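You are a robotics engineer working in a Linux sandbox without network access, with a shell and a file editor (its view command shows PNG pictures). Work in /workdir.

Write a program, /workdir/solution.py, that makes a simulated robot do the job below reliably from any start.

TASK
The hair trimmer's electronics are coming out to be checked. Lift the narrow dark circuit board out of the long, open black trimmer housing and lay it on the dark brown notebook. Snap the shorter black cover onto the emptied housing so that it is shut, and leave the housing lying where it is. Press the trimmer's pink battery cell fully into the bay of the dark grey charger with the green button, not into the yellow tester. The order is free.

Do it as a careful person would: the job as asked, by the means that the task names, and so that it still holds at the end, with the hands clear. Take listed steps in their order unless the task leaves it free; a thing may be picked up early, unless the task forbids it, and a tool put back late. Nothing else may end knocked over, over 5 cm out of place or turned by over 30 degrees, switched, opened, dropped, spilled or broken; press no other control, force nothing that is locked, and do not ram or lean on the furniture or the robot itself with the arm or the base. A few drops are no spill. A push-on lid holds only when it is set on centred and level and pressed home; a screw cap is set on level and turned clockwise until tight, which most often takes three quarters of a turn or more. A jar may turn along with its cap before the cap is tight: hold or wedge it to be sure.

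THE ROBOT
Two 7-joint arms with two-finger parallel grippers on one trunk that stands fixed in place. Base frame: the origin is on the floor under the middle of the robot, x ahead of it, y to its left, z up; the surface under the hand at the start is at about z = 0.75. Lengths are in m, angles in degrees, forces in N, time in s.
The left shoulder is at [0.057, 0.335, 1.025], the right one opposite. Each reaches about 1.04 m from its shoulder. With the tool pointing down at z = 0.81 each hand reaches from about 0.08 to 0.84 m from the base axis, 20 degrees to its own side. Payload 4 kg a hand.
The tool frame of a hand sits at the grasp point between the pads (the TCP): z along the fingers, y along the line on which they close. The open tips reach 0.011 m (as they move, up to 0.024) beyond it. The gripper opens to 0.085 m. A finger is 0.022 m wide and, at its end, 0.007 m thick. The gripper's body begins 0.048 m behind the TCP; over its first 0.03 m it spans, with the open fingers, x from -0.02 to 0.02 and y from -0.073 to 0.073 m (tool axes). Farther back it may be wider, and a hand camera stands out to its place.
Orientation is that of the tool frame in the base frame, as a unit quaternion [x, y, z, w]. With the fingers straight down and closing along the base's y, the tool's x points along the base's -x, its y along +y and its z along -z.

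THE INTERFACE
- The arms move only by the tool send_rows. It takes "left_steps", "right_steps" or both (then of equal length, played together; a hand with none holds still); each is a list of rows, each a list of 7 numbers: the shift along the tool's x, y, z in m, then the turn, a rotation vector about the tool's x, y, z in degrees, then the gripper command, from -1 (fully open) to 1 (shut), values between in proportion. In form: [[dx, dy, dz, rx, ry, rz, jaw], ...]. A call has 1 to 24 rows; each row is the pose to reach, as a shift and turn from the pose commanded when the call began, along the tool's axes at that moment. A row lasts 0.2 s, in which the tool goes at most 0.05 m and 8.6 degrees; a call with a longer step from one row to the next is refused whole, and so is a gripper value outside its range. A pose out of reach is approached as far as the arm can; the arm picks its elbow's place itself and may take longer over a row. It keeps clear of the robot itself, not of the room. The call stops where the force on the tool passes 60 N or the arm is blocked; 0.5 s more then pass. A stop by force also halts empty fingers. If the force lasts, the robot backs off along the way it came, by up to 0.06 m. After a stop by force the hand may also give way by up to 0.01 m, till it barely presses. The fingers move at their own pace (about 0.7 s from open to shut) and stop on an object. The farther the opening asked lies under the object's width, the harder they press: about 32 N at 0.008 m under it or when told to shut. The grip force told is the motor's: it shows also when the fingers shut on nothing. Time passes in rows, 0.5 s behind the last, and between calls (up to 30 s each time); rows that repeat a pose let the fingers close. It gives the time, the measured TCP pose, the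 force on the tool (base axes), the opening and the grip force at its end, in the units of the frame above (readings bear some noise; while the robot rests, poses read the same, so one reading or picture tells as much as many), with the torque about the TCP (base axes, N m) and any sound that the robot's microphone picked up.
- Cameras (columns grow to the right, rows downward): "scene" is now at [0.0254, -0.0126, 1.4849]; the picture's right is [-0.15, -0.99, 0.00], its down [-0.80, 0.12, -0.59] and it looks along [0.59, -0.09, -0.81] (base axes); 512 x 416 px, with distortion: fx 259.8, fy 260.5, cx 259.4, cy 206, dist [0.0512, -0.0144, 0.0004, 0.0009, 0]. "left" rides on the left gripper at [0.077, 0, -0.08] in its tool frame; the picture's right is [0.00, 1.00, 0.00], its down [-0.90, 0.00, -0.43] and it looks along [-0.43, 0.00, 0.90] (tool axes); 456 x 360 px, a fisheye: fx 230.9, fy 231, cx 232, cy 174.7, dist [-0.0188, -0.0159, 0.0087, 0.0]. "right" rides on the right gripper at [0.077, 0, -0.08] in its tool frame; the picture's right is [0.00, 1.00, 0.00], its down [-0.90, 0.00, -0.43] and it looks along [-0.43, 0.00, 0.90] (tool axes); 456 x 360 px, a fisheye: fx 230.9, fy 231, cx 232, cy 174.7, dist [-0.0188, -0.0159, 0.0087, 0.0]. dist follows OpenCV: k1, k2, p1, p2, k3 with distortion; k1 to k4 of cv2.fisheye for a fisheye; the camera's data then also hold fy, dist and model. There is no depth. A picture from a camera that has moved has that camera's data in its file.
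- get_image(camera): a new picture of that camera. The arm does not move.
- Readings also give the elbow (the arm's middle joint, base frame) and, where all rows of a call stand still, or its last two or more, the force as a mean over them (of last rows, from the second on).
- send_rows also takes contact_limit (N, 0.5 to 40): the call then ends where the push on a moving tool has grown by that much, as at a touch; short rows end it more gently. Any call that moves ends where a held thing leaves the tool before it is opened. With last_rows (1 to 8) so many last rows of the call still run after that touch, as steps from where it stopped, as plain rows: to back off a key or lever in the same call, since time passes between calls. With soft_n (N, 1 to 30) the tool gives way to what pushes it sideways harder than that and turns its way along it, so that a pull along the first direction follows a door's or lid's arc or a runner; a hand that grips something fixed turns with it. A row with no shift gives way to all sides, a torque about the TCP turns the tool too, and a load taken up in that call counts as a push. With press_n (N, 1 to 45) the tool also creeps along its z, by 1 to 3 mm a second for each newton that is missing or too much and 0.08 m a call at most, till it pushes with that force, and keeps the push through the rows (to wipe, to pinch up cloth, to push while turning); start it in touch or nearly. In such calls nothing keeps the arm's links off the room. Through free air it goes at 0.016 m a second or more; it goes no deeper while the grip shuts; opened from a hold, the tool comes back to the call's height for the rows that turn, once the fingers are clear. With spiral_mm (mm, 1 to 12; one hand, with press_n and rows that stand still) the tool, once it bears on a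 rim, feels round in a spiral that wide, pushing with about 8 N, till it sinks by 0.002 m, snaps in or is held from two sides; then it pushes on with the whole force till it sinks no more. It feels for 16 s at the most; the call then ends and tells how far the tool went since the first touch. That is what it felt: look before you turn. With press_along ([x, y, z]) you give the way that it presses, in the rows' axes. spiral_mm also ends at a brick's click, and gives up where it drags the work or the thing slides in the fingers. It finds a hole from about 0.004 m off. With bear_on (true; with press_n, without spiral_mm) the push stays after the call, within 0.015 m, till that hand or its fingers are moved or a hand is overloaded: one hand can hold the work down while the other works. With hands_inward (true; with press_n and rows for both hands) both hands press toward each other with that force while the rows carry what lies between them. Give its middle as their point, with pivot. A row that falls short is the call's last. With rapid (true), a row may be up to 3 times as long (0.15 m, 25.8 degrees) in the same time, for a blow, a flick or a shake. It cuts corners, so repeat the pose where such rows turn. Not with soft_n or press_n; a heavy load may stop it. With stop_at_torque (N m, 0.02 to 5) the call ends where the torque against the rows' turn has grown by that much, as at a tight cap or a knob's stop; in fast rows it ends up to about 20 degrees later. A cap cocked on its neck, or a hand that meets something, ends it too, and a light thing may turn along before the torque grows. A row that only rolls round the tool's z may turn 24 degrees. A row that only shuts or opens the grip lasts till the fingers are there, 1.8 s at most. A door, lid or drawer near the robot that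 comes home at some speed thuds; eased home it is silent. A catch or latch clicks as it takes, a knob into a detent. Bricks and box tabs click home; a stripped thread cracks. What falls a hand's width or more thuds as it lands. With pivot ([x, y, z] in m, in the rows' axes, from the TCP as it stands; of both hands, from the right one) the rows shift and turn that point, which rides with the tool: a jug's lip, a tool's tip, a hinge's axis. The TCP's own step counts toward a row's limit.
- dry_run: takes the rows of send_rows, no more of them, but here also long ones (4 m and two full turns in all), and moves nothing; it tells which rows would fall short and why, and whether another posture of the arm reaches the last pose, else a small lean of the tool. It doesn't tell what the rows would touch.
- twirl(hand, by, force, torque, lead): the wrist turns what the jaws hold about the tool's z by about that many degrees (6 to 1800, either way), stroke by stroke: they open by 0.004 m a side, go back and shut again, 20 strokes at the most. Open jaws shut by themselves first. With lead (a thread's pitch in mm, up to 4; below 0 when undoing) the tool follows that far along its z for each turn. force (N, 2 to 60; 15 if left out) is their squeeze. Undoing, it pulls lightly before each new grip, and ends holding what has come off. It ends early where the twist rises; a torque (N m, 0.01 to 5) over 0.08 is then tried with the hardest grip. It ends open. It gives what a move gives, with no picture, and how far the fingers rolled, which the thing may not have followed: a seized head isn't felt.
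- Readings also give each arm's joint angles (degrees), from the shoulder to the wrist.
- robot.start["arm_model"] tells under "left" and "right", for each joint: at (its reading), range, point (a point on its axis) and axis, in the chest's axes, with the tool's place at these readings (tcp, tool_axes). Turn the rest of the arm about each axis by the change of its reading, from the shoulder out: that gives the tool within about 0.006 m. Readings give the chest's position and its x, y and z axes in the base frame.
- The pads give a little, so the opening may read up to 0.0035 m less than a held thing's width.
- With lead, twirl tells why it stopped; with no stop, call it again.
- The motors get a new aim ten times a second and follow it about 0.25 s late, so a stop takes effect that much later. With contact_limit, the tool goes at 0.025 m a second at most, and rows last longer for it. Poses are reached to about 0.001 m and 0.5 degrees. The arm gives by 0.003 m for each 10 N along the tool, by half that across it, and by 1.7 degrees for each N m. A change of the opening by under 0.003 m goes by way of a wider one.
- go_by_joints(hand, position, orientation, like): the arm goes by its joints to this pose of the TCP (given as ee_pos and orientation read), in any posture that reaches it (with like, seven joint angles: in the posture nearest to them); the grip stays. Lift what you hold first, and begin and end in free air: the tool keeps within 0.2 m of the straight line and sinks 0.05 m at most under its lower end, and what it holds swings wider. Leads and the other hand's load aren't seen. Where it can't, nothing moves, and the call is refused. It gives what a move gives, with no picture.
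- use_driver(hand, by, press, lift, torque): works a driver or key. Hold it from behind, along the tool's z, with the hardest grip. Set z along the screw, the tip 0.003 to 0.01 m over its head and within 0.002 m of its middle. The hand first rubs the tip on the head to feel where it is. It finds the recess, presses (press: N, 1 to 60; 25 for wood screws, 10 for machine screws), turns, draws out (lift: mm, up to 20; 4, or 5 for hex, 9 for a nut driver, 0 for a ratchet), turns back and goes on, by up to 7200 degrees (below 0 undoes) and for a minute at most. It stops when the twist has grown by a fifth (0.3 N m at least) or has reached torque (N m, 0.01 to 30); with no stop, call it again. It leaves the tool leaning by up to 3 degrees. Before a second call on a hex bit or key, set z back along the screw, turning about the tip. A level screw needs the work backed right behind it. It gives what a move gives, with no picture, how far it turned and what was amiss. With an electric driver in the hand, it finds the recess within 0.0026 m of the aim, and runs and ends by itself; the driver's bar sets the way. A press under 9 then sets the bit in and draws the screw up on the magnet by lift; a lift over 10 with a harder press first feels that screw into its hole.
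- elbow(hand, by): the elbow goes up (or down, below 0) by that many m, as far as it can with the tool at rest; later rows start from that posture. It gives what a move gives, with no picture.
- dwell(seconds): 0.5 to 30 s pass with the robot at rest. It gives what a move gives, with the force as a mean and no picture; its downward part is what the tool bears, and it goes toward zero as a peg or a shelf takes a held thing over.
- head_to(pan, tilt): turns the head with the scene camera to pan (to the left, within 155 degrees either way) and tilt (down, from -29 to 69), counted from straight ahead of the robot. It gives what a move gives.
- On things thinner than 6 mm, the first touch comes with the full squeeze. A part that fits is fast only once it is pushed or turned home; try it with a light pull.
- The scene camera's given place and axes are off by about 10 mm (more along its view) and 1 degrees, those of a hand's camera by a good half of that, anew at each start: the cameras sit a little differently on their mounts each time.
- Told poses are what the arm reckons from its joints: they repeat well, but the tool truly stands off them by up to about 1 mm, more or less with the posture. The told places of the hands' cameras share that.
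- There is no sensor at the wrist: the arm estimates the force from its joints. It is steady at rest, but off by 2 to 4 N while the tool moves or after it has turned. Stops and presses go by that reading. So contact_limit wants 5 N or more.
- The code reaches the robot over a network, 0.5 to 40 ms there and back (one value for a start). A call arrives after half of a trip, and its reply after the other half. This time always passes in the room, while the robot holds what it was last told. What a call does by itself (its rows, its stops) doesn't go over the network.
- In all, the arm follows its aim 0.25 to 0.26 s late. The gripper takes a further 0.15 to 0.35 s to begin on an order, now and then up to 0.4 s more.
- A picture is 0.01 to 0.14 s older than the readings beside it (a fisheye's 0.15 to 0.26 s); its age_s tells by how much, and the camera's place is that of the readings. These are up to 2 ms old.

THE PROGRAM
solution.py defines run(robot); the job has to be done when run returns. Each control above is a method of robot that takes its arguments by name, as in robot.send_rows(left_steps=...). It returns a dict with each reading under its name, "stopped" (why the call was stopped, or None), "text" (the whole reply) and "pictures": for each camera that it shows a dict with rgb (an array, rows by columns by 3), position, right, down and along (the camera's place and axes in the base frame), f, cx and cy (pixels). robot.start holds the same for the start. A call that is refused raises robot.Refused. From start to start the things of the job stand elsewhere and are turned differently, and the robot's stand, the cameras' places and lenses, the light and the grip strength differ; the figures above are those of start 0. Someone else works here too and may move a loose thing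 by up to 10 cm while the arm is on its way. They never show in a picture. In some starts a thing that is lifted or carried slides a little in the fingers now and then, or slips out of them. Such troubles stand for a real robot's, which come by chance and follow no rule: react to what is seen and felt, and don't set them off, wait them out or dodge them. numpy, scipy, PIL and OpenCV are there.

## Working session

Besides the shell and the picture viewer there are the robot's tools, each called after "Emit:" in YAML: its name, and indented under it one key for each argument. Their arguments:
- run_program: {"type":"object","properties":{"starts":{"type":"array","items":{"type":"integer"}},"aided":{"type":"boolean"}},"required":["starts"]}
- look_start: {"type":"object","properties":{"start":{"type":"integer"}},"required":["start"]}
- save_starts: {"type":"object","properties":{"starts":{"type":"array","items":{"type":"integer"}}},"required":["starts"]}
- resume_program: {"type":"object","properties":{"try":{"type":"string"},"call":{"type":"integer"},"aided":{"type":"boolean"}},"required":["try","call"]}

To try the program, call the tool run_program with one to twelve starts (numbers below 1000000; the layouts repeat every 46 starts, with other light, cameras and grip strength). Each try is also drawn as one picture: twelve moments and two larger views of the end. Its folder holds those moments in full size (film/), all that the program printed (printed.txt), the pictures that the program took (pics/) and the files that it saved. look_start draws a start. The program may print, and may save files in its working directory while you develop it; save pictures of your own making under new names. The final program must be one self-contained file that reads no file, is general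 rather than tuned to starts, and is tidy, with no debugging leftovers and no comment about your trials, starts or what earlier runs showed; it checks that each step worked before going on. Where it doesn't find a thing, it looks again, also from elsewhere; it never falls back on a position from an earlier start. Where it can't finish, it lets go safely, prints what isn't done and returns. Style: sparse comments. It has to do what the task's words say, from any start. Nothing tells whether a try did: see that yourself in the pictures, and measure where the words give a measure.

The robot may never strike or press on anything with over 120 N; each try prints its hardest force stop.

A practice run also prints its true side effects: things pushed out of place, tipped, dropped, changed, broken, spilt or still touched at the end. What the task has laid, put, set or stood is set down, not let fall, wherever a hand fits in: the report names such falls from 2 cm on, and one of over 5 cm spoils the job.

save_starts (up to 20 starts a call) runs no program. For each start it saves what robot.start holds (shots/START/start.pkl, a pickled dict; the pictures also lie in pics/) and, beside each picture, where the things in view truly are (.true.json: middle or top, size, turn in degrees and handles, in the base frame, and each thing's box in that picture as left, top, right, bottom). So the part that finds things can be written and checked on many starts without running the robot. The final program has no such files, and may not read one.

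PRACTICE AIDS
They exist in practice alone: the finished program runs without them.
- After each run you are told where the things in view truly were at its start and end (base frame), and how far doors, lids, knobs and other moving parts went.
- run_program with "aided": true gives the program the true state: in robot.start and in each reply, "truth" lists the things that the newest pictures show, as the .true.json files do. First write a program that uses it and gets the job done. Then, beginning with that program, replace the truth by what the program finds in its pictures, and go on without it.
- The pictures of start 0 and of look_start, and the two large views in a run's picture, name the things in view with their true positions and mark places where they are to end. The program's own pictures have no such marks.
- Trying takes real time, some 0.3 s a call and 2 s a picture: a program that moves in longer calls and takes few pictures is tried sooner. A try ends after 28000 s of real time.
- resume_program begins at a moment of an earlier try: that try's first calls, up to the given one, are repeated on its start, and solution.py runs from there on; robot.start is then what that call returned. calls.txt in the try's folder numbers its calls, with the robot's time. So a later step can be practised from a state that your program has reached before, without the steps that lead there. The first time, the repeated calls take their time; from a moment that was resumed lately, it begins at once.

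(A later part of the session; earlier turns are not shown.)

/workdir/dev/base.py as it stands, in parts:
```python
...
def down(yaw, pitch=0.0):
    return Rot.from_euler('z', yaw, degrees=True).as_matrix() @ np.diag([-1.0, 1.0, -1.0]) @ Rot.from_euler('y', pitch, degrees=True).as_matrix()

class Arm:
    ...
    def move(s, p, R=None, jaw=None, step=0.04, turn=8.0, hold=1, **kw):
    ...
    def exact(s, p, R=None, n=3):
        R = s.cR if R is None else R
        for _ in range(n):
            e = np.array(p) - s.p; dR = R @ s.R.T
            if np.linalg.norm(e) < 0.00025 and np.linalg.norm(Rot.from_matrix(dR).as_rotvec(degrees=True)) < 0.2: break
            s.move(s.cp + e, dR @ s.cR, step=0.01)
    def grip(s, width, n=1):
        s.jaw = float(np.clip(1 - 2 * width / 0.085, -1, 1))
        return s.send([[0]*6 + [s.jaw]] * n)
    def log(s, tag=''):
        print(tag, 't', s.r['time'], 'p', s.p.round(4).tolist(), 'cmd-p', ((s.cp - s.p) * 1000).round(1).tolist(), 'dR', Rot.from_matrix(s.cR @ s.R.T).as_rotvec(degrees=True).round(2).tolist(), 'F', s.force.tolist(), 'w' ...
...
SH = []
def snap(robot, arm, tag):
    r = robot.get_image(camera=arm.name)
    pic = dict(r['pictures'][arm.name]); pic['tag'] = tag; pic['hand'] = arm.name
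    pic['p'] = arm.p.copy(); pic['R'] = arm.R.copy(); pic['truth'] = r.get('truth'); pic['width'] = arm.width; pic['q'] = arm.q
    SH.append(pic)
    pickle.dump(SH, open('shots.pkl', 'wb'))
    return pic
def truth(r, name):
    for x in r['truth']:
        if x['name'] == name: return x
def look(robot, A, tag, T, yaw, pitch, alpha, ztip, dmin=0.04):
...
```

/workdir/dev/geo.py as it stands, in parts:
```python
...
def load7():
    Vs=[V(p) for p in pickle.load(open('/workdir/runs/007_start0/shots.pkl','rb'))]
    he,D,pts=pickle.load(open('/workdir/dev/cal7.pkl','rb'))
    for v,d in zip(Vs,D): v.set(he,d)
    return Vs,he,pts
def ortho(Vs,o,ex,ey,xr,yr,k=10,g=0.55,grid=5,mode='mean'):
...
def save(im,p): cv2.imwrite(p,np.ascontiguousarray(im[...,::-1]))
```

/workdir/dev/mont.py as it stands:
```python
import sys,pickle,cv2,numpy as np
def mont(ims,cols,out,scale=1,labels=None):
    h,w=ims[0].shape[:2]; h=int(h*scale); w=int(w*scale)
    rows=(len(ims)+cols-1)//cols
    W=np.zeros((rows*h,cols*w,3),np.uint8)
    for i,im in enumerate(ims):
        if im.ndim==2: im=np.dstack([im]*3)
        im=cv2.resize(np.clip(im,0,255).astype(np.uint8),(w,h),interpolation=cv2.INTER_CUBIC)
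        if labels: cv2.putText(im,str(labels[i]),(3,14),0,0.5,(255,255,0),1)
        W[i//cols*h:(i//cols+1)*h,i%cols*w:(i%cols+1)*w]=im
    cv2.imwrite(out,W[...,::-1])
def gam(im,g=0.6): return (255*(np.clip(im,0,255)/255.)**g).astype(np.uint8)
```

View /workdir/dev/a.png

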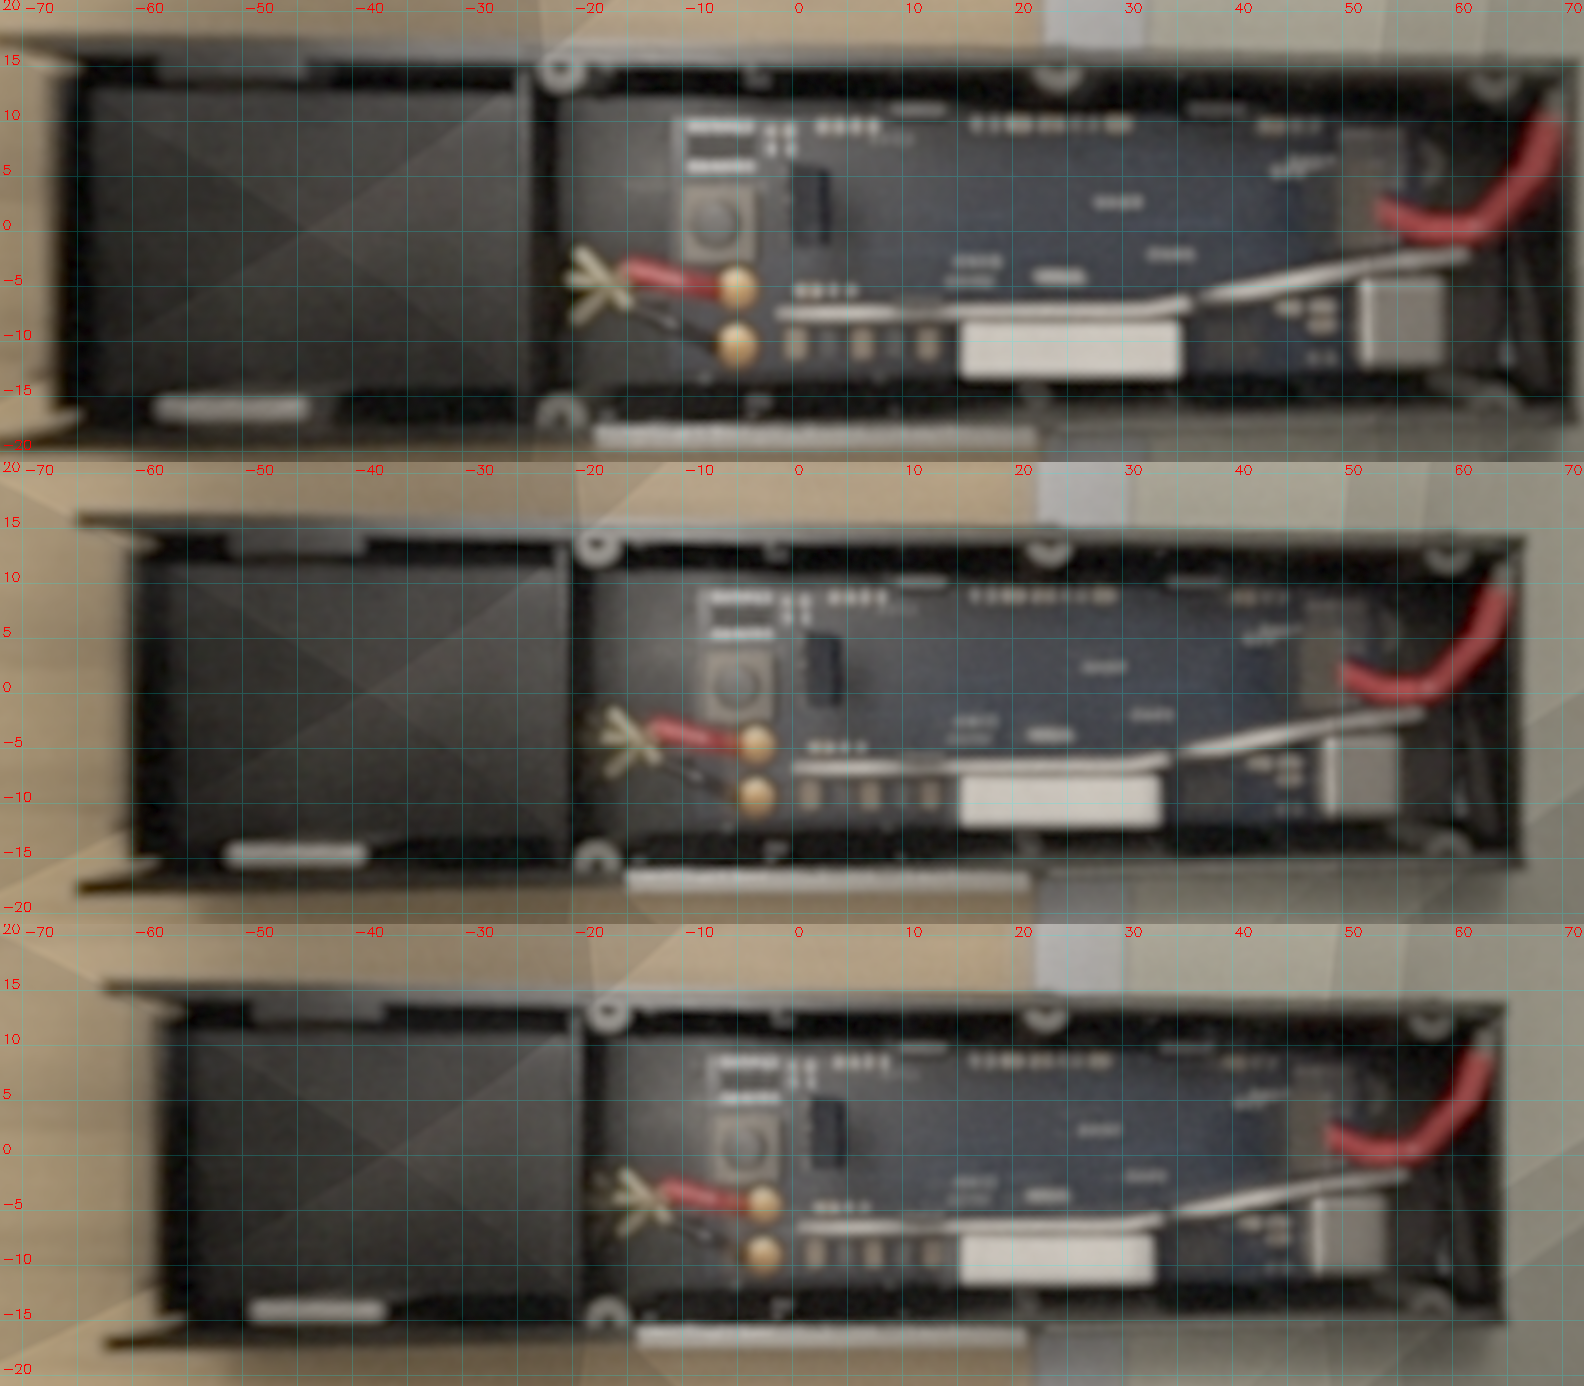

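```bash
cd /workdir && python3 - <<'E'
import sys; sys.path.insert(0,'dev')
from geo import *
Vs,he,pts=load7()
a=[ortho([Vs[i]],[0.3708-0.0032,0.001,0.75],[0,1,0],[0,0,1],(-30,72),(-2,25),k=8,g=0.45) for i in (2,14,5,11)]
c=[ortho([Vs[i] for i in (21,23,25,27,29,31,33)],[0.3205,0.151,z],[0,1,0],[-1,0,0],(-51,51),(-21,21),k=8,g=0.5) for z in (0.763,)]
c+=[ortho([Vs[i]],[0.3205+dx,0.151,0.75],[0,1,0],[0,0,1],(-51,51),(-5,28),k=8,g=0.45) for i,dx in ((34,-0.016),(26,0.016))]
L=np.vstack(a); R=np.vstack(c); h=max(len(L),len(R))
pad=lambda x:np.pad(x,((0,h-len(x)),(0,0),(0,0)))
save(np.hstack([pad(L),pad(R)]),'dev/a.png')
c,s=np.cos(np.radians(18)),np.sin(np.radians(18))
o=[0.606,0.362,0.7745]
t=ortho([Vs[i] for i in (39,41,43,45,47,49,51)],o,[c,s,0],[-s,c,0],(-56,56),(-42,42),k=8,g=0.6)
o2=np.array(o)+0.017*np.array([-s,c,0])
sd=np.vstack([ortho([Vs[i]],o2,[c,s,0],[0,0,1],(-40,40),(-4,24),k=8,g=0.5) for i in (40,48,42)])
save(np.hstack([t,sd]),'dev/b.png')
E
```

```text
(no output)
```

View /workdir/dev/a.png

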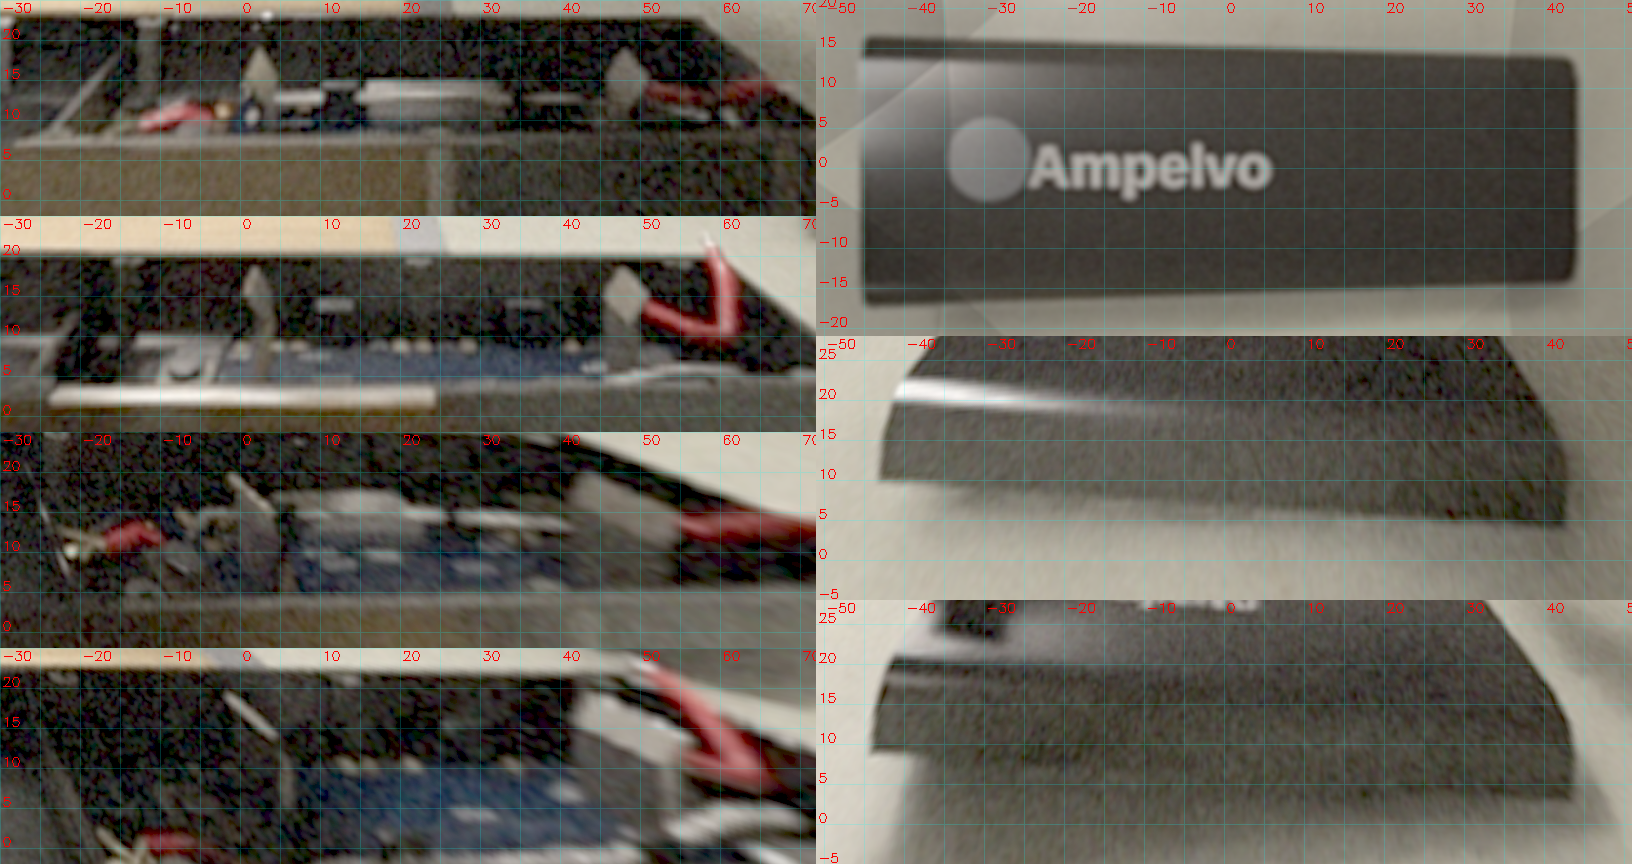

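View /workdir/dev/b.png

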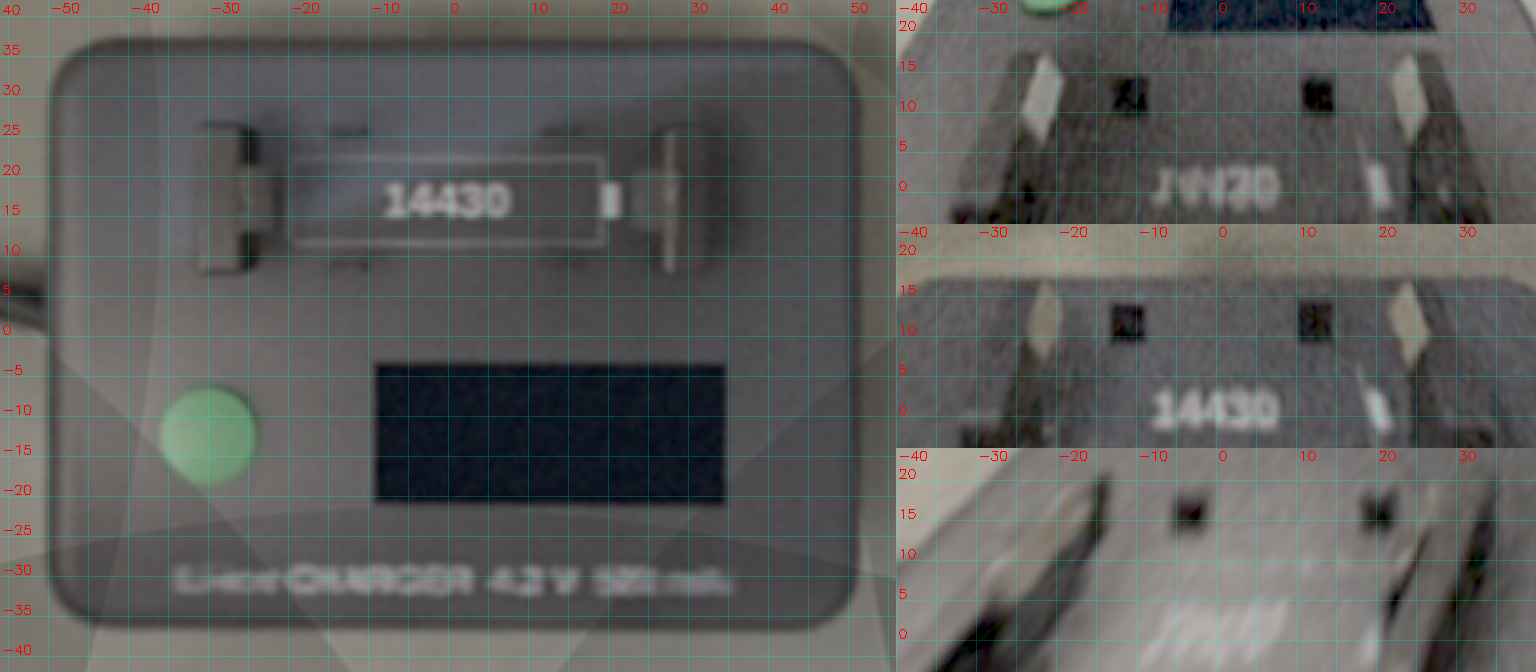

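```bash
cd /workdir && cat >> dev/base.py <<'E'
def ext(w):
    s = np.sin(np.radians(40)) - (0.085 - w) / 2 / 0.057
    return 0.011 + 0.057 * (np.sqrt(1 - s * s) - np.cos(np.radians(40)))
def jaw(w): return float(np.clip(1 - 2 * w / 0.085, -1, 1))
def tr(r, *names):
    for n in names:
        t = truth(r, n)
        if t: print('   T', n, t.get('centre', t.get('top')), t.get('yaw'), t.get('tilt'), t.get('now', ''))
def shot(robot, A, tag, *names):
    p = snap(robot, A, tag); tr(p, *names); return p
E
cat > dev/e3.py <<'E'
def run(robot):
    L = Arm(robot, 'left'); R = Arm(robot, 'right')
    H = np.array([0.3708, 0.001, 0.75])
    N = np.array(truth(robot.start, 'dark notebook')['centre'])
    L.move([0.40, 0.35, 1.0], down(0))
    g = H + [-0.001, 0.0245, 0]
    R.move(g + [0, 0, 0.10], down(0), jaw=jaw(0.056), hold=3); R.log('above')
    z = 0.7625 + ext(0.05)
    R.move([g[0], g[1], z + 0.012], hold=2); R.exact([g[0], g[1], z + 0.012]); R.log('near')
    shot(robot, R, 'near', 'circuit board', 'trimmer housing')
    R.move([g[0], g[1], z], step=0.003, contact_limit=6); R.log('down')
    shot(robot, R, 'down', 'circuit board', 'trimmer housing')
    R.grip(0.044, 3); R.log('grip')
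    shot(robot, R, 'grip', 'circuit board', 'trimmer housing', 'circuit board spring contact')
    R.move(R.cp + [0, 0, 0.02], step=0.003); R.log('lift')
    shot(robot, R, 'lift', 'circuit board', 'trimmer housing')
    R.move(R.cp + [0, 0, 0.06], step=0.02); R.log('lift')
    shot(robot, R, 'lift', 'circuit board', 'trimmer housing')
    R.move([N[0], N[1], z + 0.05], down(-45), step=0.03); R.log('over')
    shot(robot, R, 'over', 'circuit board', 'trimmer housing')
    R.move([N[0], N[1], z + 0.002], step=0.005, contact_limit=6); R.log('set')
    shot(robot, R, 'set', 'circuit board', 'dark notebook')
    R.grip(0.062, 2); R.log('open')
    R.move(R.cp + [0, 0, 0.08], step=0.02)
    shot(robot, R, 'left', 'circuit board', 'dark notebook')
    R.move([0.35, -0.3, 0.95], down(-90), jaw=-1)
    L.move([0.42, 0.1, 0.92], down(0))
    for yaw in (0, 90, 180):
        for pitch, alpha in ((0, 25), (-20, 10)):
            look(robot, L, 'empty', H + [0, 0.02, 0.01], yaw, pitch, alpha, 0.78)
    C = np.array([0.3205, 0.150, 0.75])
    Rg = Rot.from_euler('x', -5, degrees=True).as_matrix() @ down(90)
    a = -Rg[:, 2]
    P = C + [0, 0, 0.0065] + a * ext(0.032)
    L.move(P + a * 0.05, Rg, jaw=jaw(0.05), hold=2)
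    L.move(P, step=0.01); L.exact(P); L.log('cover')
    shot(robot, L, 'cover', 'trimmer cover')
    L.grip(0.0, 3); L.log('grip')
    shot(robot, L, 'cover', 'trimmer cover')
    L.move(P + [0, 0, 0.05], step=0.02)
    L.move([0.42, 0.10, 1.0], down(90), hold=2); L.log('up')
    shot(robot, L, 'held', 'trimmer cover')
E
cat dev/base.py dev/e3.py > solution.py
```

```text
(no output)
```

Emit:
run_program:
  starts: [0]
  aided: true

```text
start 0: the program ran to its end; ended at 55 s after 47 calls; force stops 0; side effects: housing/cap is still touched; picture: runs/008_start0/film.png
truly, at the start (base frame, m): circuit board middle [0.37, 0.022, 0.76], turned 90.0 degrees; dark notebook middle [0.391, -0.351, 0.755], turned 134.0 degrees; trimmer housing middle [0.37, 0.001, 0.757], turned 90.0 degrees; battery cell middle [0.386, 0.233, 0.757], turned -93.0 degrees; cell charger bay top [0.601, 0.378, 0.774], turned 18.0 degrees; contact cleaner nozzle middle [0.584, -0.366, 0.964], slid to -0.0 (shut 0.0, open 0.003); charger button middle [0.581, 0.341, 0.775], slid to -0.0 (shut 0.0, open 0.001); contact cleaner can middle [0.584, -0.358, 0.853], turned 90.0 degrees; computer mouse middle [0.585, -0.2, 0.772], turned 174.0 degrees; cell charger cord middle [0.538, 0.401, 0.763]; cell charger middle [0.606, 0.362, 0.768], turned 18.0 degrees; cell charger plug middle [0.575, 0.477, 0.806], turned 0.0 degrees; flux tin lid middle [0.584, -0.098, 0.768], turned 90.0 degrees; stubby screwdriver middle [0.518, -0.26, 0.766], turned 95.0 degrees; flux brush middle [0.518, -0.103, 0.754], turned -92.0 degrees; flux tin middle [0.584, -0.098, 0.761], turned 90.0 degrees
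truly, at the end (base frame, m): circuit board middle [0.389, -0.353, 0.77], turned 45.0 degrees; dark notebook middle [0.391, -0.351, 0.755], turned 134.0 degrees; trimmer housing middle [0.37, 0.001, 0.757], turned 90.0 degrees; battery cell middle [0.386, 0.233, 0.757], turned -93.0 degrees; cell charger bay top [0.601, 0.378, 0.774], turned 18.0 degrees; trimmer cover middle [0.42, 0.101, 0.979], turned 91.0 degrees; trimmer power button middle [0.419, 0.072, 0.979], slid to -0.0 (shut 0.0, open 0.001); notebook cover middle [0.391, -0.351, 0.761], turned to -0.0 degrees (shut 0.0, open 178.0); contact cleaner nozzle middle [0.584, -0.366, 0.964], slid to -0.0 (shut 0.0, open 0.003); stubby screwdriver middle [0.518, -0.26, 0.766], turned 95.0 degrees; contact cleaner can middle [0.584, -0.358, 0.853], turned 90.0 degrees; motor spring clip middle [0.384, -0.044, 0.758], slid to -0.0006 (shut -0.001, open 0.001); clear tape roll middle [0.582, -0.298, 0.762], turned 90.0 degrees; brass wool pot middle [0.584, -0.018, 0.766], turned 90.0 degrees; computer mouse middle [0.585, -0.2, 0.772], turned 174.0 degrees; flux brush middle [0.518, -0.103, 0.754], turned -92.0 degrees
truly, parts that move: contact cleaner nozzle slides from 0 (shut) to 3 (open) mm: -0 at the start, -0 to -0 on the way, -0 at the end; charger button slides from 0 (shut) to 1 (open) mm: -0 at the start, -0 to -0 on the way, -0 at the end; circuit board spring contact slides from -1 (shut) to 2 (open) mm: -0.6 at the start, -0.6 to -0.6 on the way, -0.6 at the end; trimmer power button slides from 0 (shut) to 1 (open) mm: -0 at the start, -0 to -0 on the way, -0 at the end; motor spring clip slides from -1 (shut) to 1 (open) mm: -0.6 at the start, -0.6 to -0.6 on the way, -0.6 at the end; cell charger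 spring contact slides from -1 (shut) to 2 (open) mm: -0.6 at the start, -0.6 to -0.6 on the way, -0.6 at the end; notebook cover turns from 0 (shut) to 178 (open) degrees: -0 at the start, -0 to -0 on the way, -0 at the end; combination pliers handle turns from 0 (shut) to 28 (open) degrees: 0 at the start, 0 to 0 on the way, 0 at the end
0.3, 0.2] dR [-0.23, 0.0, 0.0] F [-4.0, 2.4, -0.3] w 0.0484 12.3 
   T circuit board [0.371, 0.022, 0.839] 90.0 1 
   T trimmer housing [0.37, 0.001, 0.757] 90.0 0 
over t 18.5 p [0.3908, -0.3511, 0.8331] cmd-p [0.2, 0.1, 0.4] dR [0.17, -0.19, 0.03] F [-2.9, 0.4, -0.5] w 0.0481 11.5 
   T circuit board [0.388, -0.354, 0.81] 45.0 4 
   T trimmer housing [0.37, 0.001, 0.757] 90.0 0 
set t 21.1 p [0.3906, -0.3508, 0.7947] cmd-p [0.0, 0.0, 0.0] dR [0.0, 0.0, 0.0] F [-0.6, -1.3, 1.4] w 0.0481 11.7 stopped in row 10 (right hand): the force on the tool changed by as much as was asked; the commanded pose now lies on the row's line, as far along as the tool got stopped in row 10 (right hand): the force on the tool changed by as much as was asked; the commanded pose now lies on the row's line, as far along as the tool got
   T circuit board [0.388, -0.354, 0.772] 45.0 3 
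   T dark notebook [0.391, -0.351, 0.755] 134.0 0 
open t 22.4 p [0.3907, -0.3508, 0.7947] cmd-p [-0.1, 0.0, 0.0] dR [0.0, 0.0, 0.0] F [-0.4, -0.7, 0.2] w 0.0625 0.1 
   T circuit board [0.389, -0.353, 0.77] 45.0 0 
   T dark notebook [0.391, -0.351, 0.755] 134.0 0 
empty 0 0 d=0.112 q7=107.6 t 29.8 p [0.4468, 0.0205, 0.7911] cmd-p [0.0, 0.5, 0.9] dR [-0.11, -0.0, -0.11] F [-0.1, -0.4, 1.0] w 0.0851 0.0 
empty 0 -20 d=0.102 q7=72.9 t 31.5 p [0.4117, 0.021, 0.7942] cmd-p [-0.4, 0.0, -0.0] dR [-0.05, 0.15, -0.36] F [1.0, -0.4, 0.2] w 0.0851 0.0 
empty 90 0 d=0.112 q7=37.2 t 34.9 p [0.3709, 0.0965, 0.7918] cmd-p [-0.1, 0.5, 0.2] dR [0.16, -0.0, -0.0] F [-2.0, -1.8, 2.0] w 0.0851 0.0 
empty 90 -20 d=0.102 q7=24.1 t 36.5 p [0.371, 0.0615, 0.7937] cmd-p [-0.2, -0.0, 0.5] dR [0.29, 0.04, -0.24] F [-1.5, -0.2, 1.4] w 0.0851 0.0 
empty 180 0 d=0.112 q7=-42.3 t 39.9 p [0.295, 0.0205, 0.7918] cmd-p [-0.2, 0.5, 0.2] dR [-0.11, 0.23, -0.11] F [-1.1, -1.9, -0.5] w 0.0851 0.0 
empty 180 -20 d=0.102 q7=-27.5 t 41.5 p [0.3306, 0.0205, 0.7939] cmd-p [-0.3, 0.5, 0.3] dR [0.17, -0.04, -0.38] F [-3.6, -2.4, 0.8] w 0.0851 0.0 
cover t 49.5 p [0.3201, 0.1524, 0.7797] cmd-p [-0.1, 0.1, 0.5] dR [-0.14, 0.24, -0.17] F [-1.5, -1.4, 0.9] w 0.0504 0.0 
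   T trimmer cover [0.32, 0.151, 0.758] 90.0 5 
grip t 51.2 p [0.3203, 0.152, 0.7796] cmd-p [-0.3, 0.5, 0.6] dR [-0.22, 0.16, -0.17] F [-0.9, -1.0, 1.1] w 0.0324 32.1 
   T trimmer cover [0.32, 0.151, 0.758] 91.0 5 
up t 54.8 p [0.4198, 0.0997, 0.9997] cmd-p [0.2, 0.3, 0.3] dR [-0.08, 0.08, -0.16] F [-2.5, -0.4, 0.5] w 0.0324 32.0 
   T trimmer cover [0.42, 0.101, 0.979] 91.0 1
```

```bash
cd /workdir && head -20 runs/008_start0/printed.txt | cut -c1-200; python3 - <<'E'
import sys; sys.path.insert(0,'dev')
from mont import *
S=pickle.load(open('runs/008_start0/shots.pkl','rb'))
print([s['tag'] for s in S])
mont([gam(S[i]['rgb'][:,:]) for i in [0,2,4,7,8,9,14,15,16]],3,'dev/a.png',1.25)
E
tail -3 runs/008_start0/calls.txt
```

```text
above t 4.3 p [0.3699, 0.0252, 0.8499] cmd-p [-0.1, 0.3, 0.1] dR [0.0, 0.0, 0.0] F [-2.3, 1.9, 0.3] w 0.0563 0.0 
near t 8.4 p [0.3702, 0.0262, 0.7953] cmd-p [-0.1, -0.2, 0.1] dR [0.0, 0.0, 0.0] F [-0.2, 0.1, -1.8] w 0.0563 0.1 
   T circuit board [0.37, 0.022, 0.76] 90.0 0 
   T trimmer housing [0.37, 0.001, 0.757] 90.0 0 
down t 10.0 p [0.3696, 0.0252, 0.7828] cmd-p [0.2, 0.3, 0.7] dR [0.0, 0.0, 0.0] F [-0.9, -0.6, 2.2] w 0.0563 0.0 
   T circuit board [0.37, 0.022, 0.76] 90.0 0 
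   T trimmer housing [0.37, 0.001, 0.757] 90.0 0 
grip t 11.6 p [0.3699, 0.0254, 0.7837] cmd-p [-0.1, 0.1, -0.2] dR [-0.34, 0.0, 0.0] F [-1.5, -1.2, 4.1] w 0.0484 12.3 
   T circuit board [0.37, 0.022, 0.76] 90.0 0 
   T trimmer housing [0.37, 0.001, 0.757] 90.0 0 
   T circuit board spring contact [0.367, 0.003, 0.759] None None -0.0006
lift t 13.8 p [0.3702, 0.0252, 0.8031] cmd-p [-0.4, 0.3, 0.4] dR [-0.11, 0.0, 0.0] F [-2.7, 1.1, 1.1] w 0.0484 11.7 
   T circuit board [0.37, 0.022, 0.779] 90.0 1 
   T trimmer housing [0.37, 0.001, 0.757] 90.0 0 
lift t 15.2 p [0.3702, 0.0252, 0.8633] cmd-p [-0.4, 0.3, 0.2] dR [-0.23, 0.0, 0.0] F [-4.0, 2.4, -0.3] w 0.0484 12.3 
   T circuit board [0.371, 0.022, 0.839] 90.0 1 
   T trimmer housing [0.37, 0.001, 0.757] 90.0 0 
over t 18.5 p [0.3908, -0.3511, 0.8331] cmd-p [0.2, 0.1, 0.4] dR [0.17, -0.19, 0.03] F [-2.9, 0.4, -0.5] w 0.0481 11.5 
   T circuit board [0.388, -0.354, 0.81] 45.0 4 
   T trimmer housing [0.37, 0.001, 0.757] 90.0 0 
['near', 'down', 'grip', 'lift', 'lift', 'over', 'set', 'left', 'empty', 'empty', 'empty', 'empty', 'empty', 'empty', 'cover', 'cover', 'held']
45 52.6 s send_rows
46 54.8 s send_rows
47 54.8 s get_image
```

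View /workdir/dev/a.png

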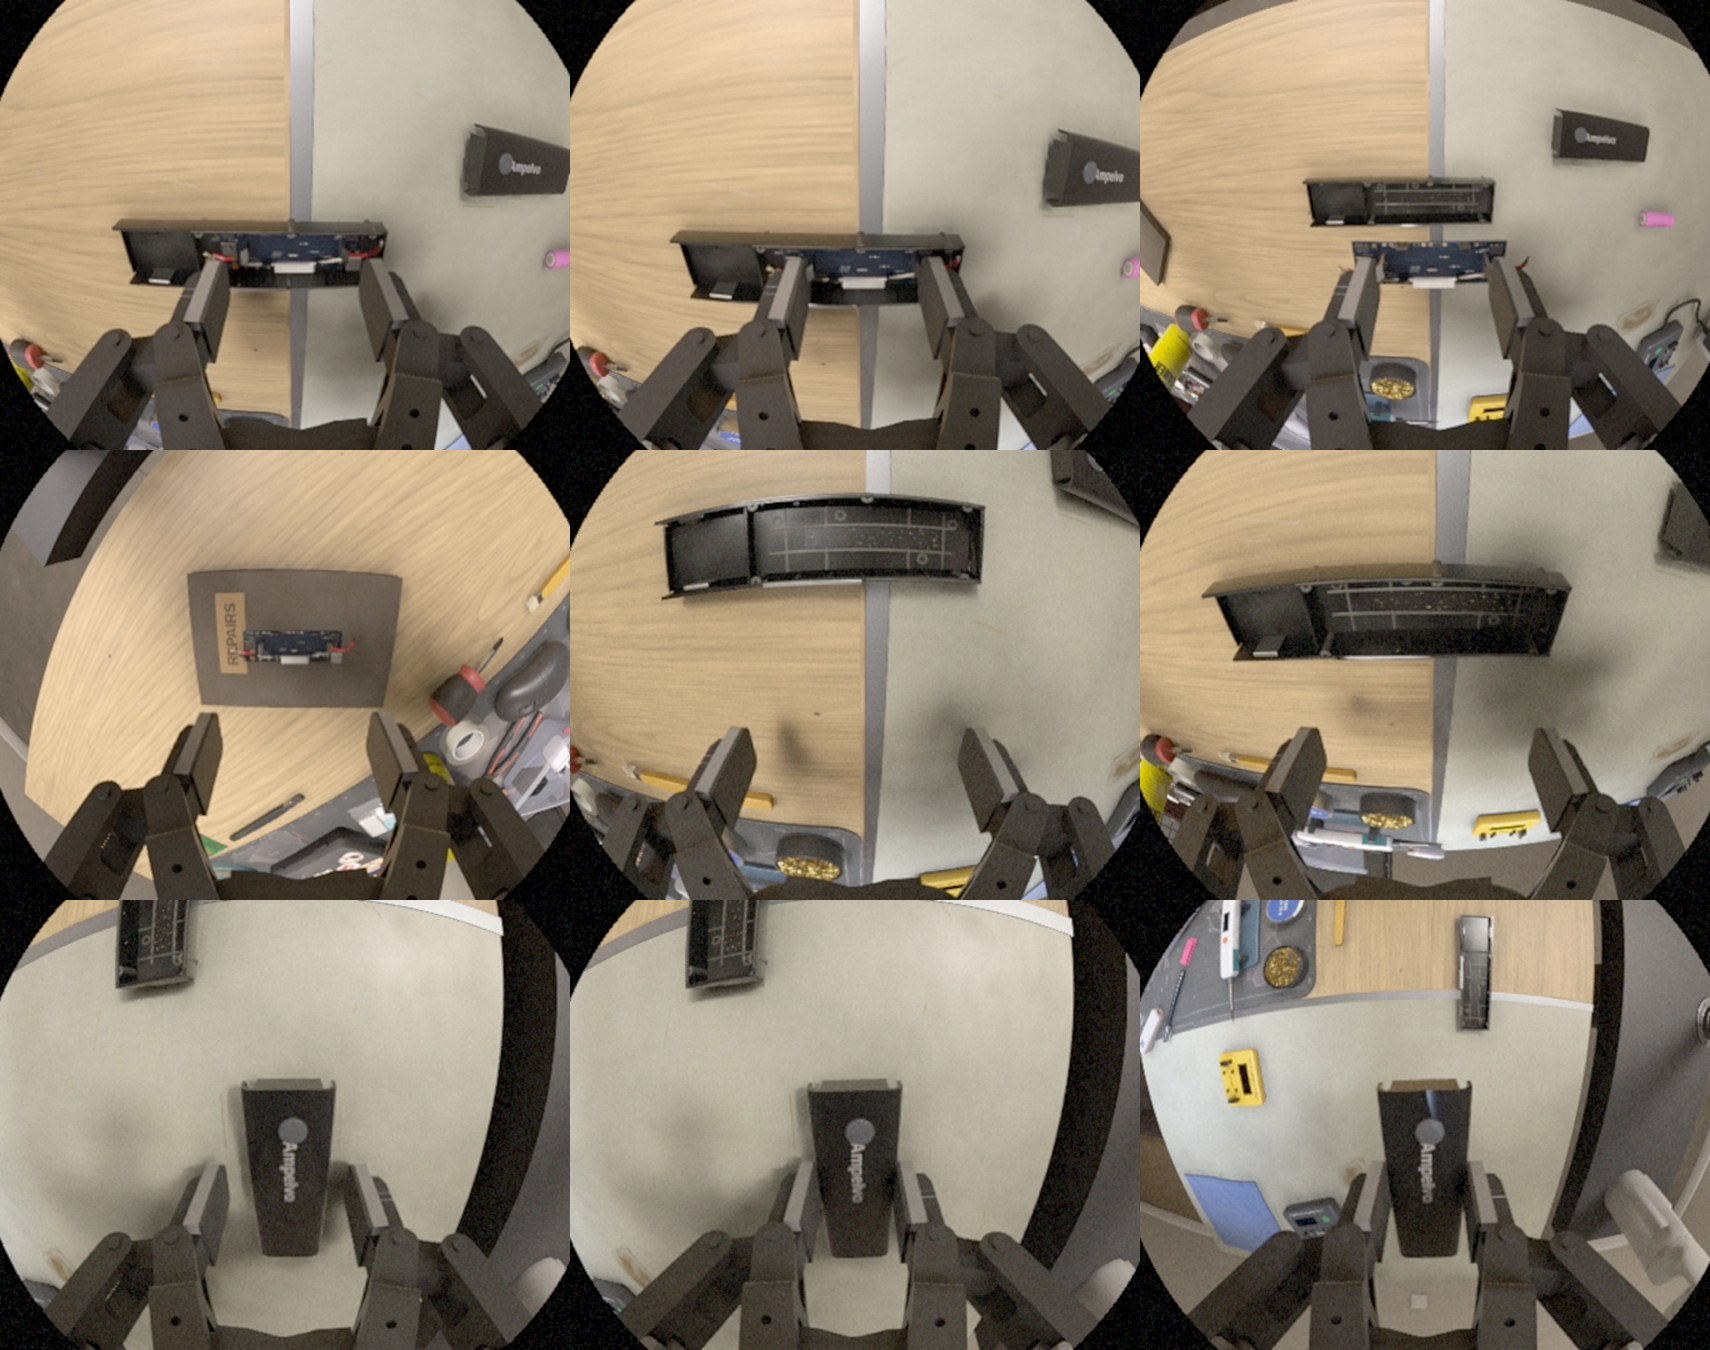

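```bash
cd /workdir && cat > dev/e4.py <<'E'
def run(robot):
    L = Arm(robot, 'left'); R = Arm(robot, 'right'); L.jaw = 1
    T = np.array([0.42, 0.04, 1.0])
    def put(Rl):
        L.move(T - Rl[:, 2] * 0.02, Rl, hold=2); L.log('put')
    put(down(90, 70))
    look(robot, R, 'under', T, -90, 80, 10, 0.8, dmin=0.17); tr(SH[-1], 'trimmer cover')
    look(robot, R, 'under', T, -90, 80, 10, 0.8, dmin=0.135); tr(SH[-1], 'trimmer cover')
    for a in (90, 50, 30):
        put(down(90, a)); shot(robot, R, 'under', 'trimmer cover'); SH[-1]['Lp'] = L.p; SH[-1]['LR'] = L.R
    for a in (30, 50, 75):
        put(Rot.from_euler('x', -a, degrees=True).as_matrix() @ down(180)); shot(robot, R, 'under', 'trimmer cover'); SH[-1]['Lp'] = L.p; SH[-1]['LR'] = L.R
    shot(robot, L, 'x')
E
cat dev/base.py dev/e4.py > solution.py
```

```text
(no output)
```

Emit:
resume_program:
  try: "runs/008_start0"
  call: 46
  aided: true

```text
start 0: the program ran to its end; ended at 74 s after 18 calls; force stops 0; side effects: housing/cap is still touched; picture: runs/009_start0/film.png
truly, at the start (base frame, m): circuit board middle [0.37, 0.022, 0.76], turned 90.0 degrees; dark notebook middle [0.391, -0.351, 0.755], turned 134.0 degrees; trimmer housing middle [0.37, 0.001, 0.757], turned 90.0 degrees; battery cell middle [0.386, 0.233, 0.757], turned -93.0 degrees; cell charger bay top [0.601, 0.378, 0.774], turned 18.0 degrees; contact cleaner nozzle middle [0.584, -0.366, 0.964], slid to -0.0 (shut 0.0, open 0.003); charger button middle [0.581, 0.341, 0.775], slid to -0.0 (shut 0.0, open 0.001); contact cleaner can middle [0.584, -0.358, 0.853], turned 90.0 degrees; computer mouse middle [0.585, -0.2, 0.772], turned 174.0 degrees; cell charger cord middle [0.538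, 0.401, 0.763]; cell charger middle [0.606, 0.362, 0.768], turned 18.0 degrees; cell charger plug middle [0.575, 0.477, 0.806], turned 0.0 degrees; flux tin lid middle [0.584, -0.098, 0.768], turned 90.0 degrees; stubby screwdriver middle [0.518, -0.26, 0.766], turned 95.0 degrees; flux brush middle [0.518, -0.103, 0.754], turned -92.0 degrees; flux tin middle [0.584, -0.098, 0.761], turned 90.0 degrees
truly, at the end (base frame, m): circuit board middle [0.389, -0.353, 0.77], turned 45.0 degrees; dark notebook middle [0.391, -0.351, 0.755], turned 134.0 degrees; trimmer housing middle [0.37, 0.001, 0.757], turned 90.0 degrees; battery cell middle [0.386, 0.233, 0.757], turned -93.0 degrees; cell charger bay top [0.601, 0.378, 0.774], turned 18.0 degrees; trimmer cover middle [0.419, 0.038, 1.0], turned 180.0 degrees; trimmer power button middle [0.448, 0.038, 1.002], slid to -0.0 (shut 0.0, open 0.001); flux brush middle [0.518, -0.103, 0.754], turned -92.0 degrees; brass wool pot middle [0.584, -0.018, 0.766], turned 90.0 degrees; flux tin lid middle [0.584, -0.098, 0.768], turned 90.0 degrees; flux tin middle [0.584, -0.098, 0.761], turned 90.0 degrees; soldering iron button middle [0.654, -0.068, 0.794], slid to -0.0 (shut 0.0, open 0.001); cordless soldering iron middle [0.654, -0.05, 0.784], turned 90.0 degrees; computer mouse middle [0.585, -0.2, 0.772], turned 174.0 degrees; soldering iron stand middle [0.654, -0.078, 0.77], turned 90.0 degrees; stubby screwdriver middle [0.518, -0.26, 0.766], turned 95.0 degrees
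truly, parts that move: contact cleaner nozzle slides from 0 (shut) to 3 (open) mm: -0 at the start, -0 to -0 on the way, -0 at the end; charger button slides from 0 (shut) to 1 (open) mm: -0 at the start, -0 to -0 on the way, -0 at the end; circuit board spring contact slides from -1 (shut) to 2 (open) mm: -0.6 at the start, -0.6 to -0.6 on the way, -0.6 at the end; trimmer power button slides from 0 (shut) to 1 (open) mm: -0 at the start, -0 to -0 on the way, -0 at the end; notebook cover turns from 0 (shut) to 178 (open) degrees: -0 at the start, -0 to -0 on the way, -0 at the end; combination pliers handle turns from 0 (shut) to 28 (open) degrees: 0 at the start, 0 to 0 on the way, 0 at the end; soldering iron button slides from 0 (shut) to 1 (open) mm: -0 at the start, -0 to -0 on the way, -0 at the end
put t 57.5 p [0.4198, 0.0589, 1.007] cmd-p [0.2, -0.1, -0.2] dR [0.19, 0.21, 0.15] F [-0.2, 0.0, -1.1] w 0.0324 32.1 
under -90 80 d=0.170 q7=154.1 t 60.4 p [0.4207, -0.0484, 0.9839] cmd-p [-0.7, 0.4, -0.4] dR [-0.08, -0.16, 0.19] F [0.2, -1.3, 0.0] w 0.0851 0.0 
   T trimmer cover [0.42, 0.039, 0.999] 91.0 70 
under -90 80 d=0.135 q7=160.3 t 61.6 p [0.4204, -0.016, 0.9684] cmd-p [-0.4, -0.4, -0.0] dR [-0.08, -0.16, 0.19] F [0.7, -3.4, -1.4] w 0.0851 0.0 
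   T trimmer cover [0.42, 0.039, 0.999] 91.0 70 
put t 63.2 p [0.4204, 0.0595, 1.0003] cmd-p [-0.4, 0.5, -0.3] dR [-0.11, 0.0, 0.11] F [0.0, 1.6, -0.7] w 0.0324 31.5 
   T trimmer cover [0.42, 0.038, 0.999] -156.0 90 
put t 65.2 p [0.4197, 0.0554, 1.0133] cmd-p [0.3, -0.1, -0.4] dR [-0.06, 0.14, 0.11] F [-0.8, -0.7, -1.6] w 0.0324 31.2 
   T trimmer cover [0.42, 0.04, 0.999] 90.0 50 
put t 66.8 p [0.4205, 0.0503, 1.0177] cmd-p [-0.5, -0.3, -0.4] dR [0.23, 0.12, 0.14] F [-1.8, -0.1, 0.5] w 0.0324 31.3 
   T trimmer cover [0.42, 0.04, 0.999] 90.0 30 
put t 70.1 p [0.4201, 0.05, 1.0182] cmd-p [-0.1, 0.0, -0.9] dR [0.27, -0.22, 0.06] F [-2.2, -2.2, 0.0] w 0.0324 31.3 
   T trimmer cover [0.419, 0.039, 1.0] -180.0 29 
put t 71.7 p [0.4205, 0.0557, 1.0132] cmd-p [-0.5, -0.4, -0.3] dR [0.31, 0.05, 0.1] F [-2.5, -1.9, -1.4] w 0.0324 31.8 
   T trimmer cover [0.419, 0.039, 1.0] -180.0 49 
put t 73.5 p [0.4199, 0.0591, 1.0056] cmd-p [0.1, 0.2, -0.4] dR [0.05, 0.14, 0.18] F [-2.6, -2.3, -2.6] w 0.0324 31.5 
   T trimmer cover [0.419, 0.038, 1.0] 180.0 74
```

```bash
cd /workdir && python3 - <<'E'
import sys; sys.path.insert(0,'dev')
from mont import *
S=pickle.load(open('runs/009_start0/shots.pkl','rb'))
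mont([gam(S[i]['rgb'][20:250,110:350],0.45) for i in [1,2,4,5,6,7]],3,'dev/a.png',2.4)
E
```

```text
(no output)
```

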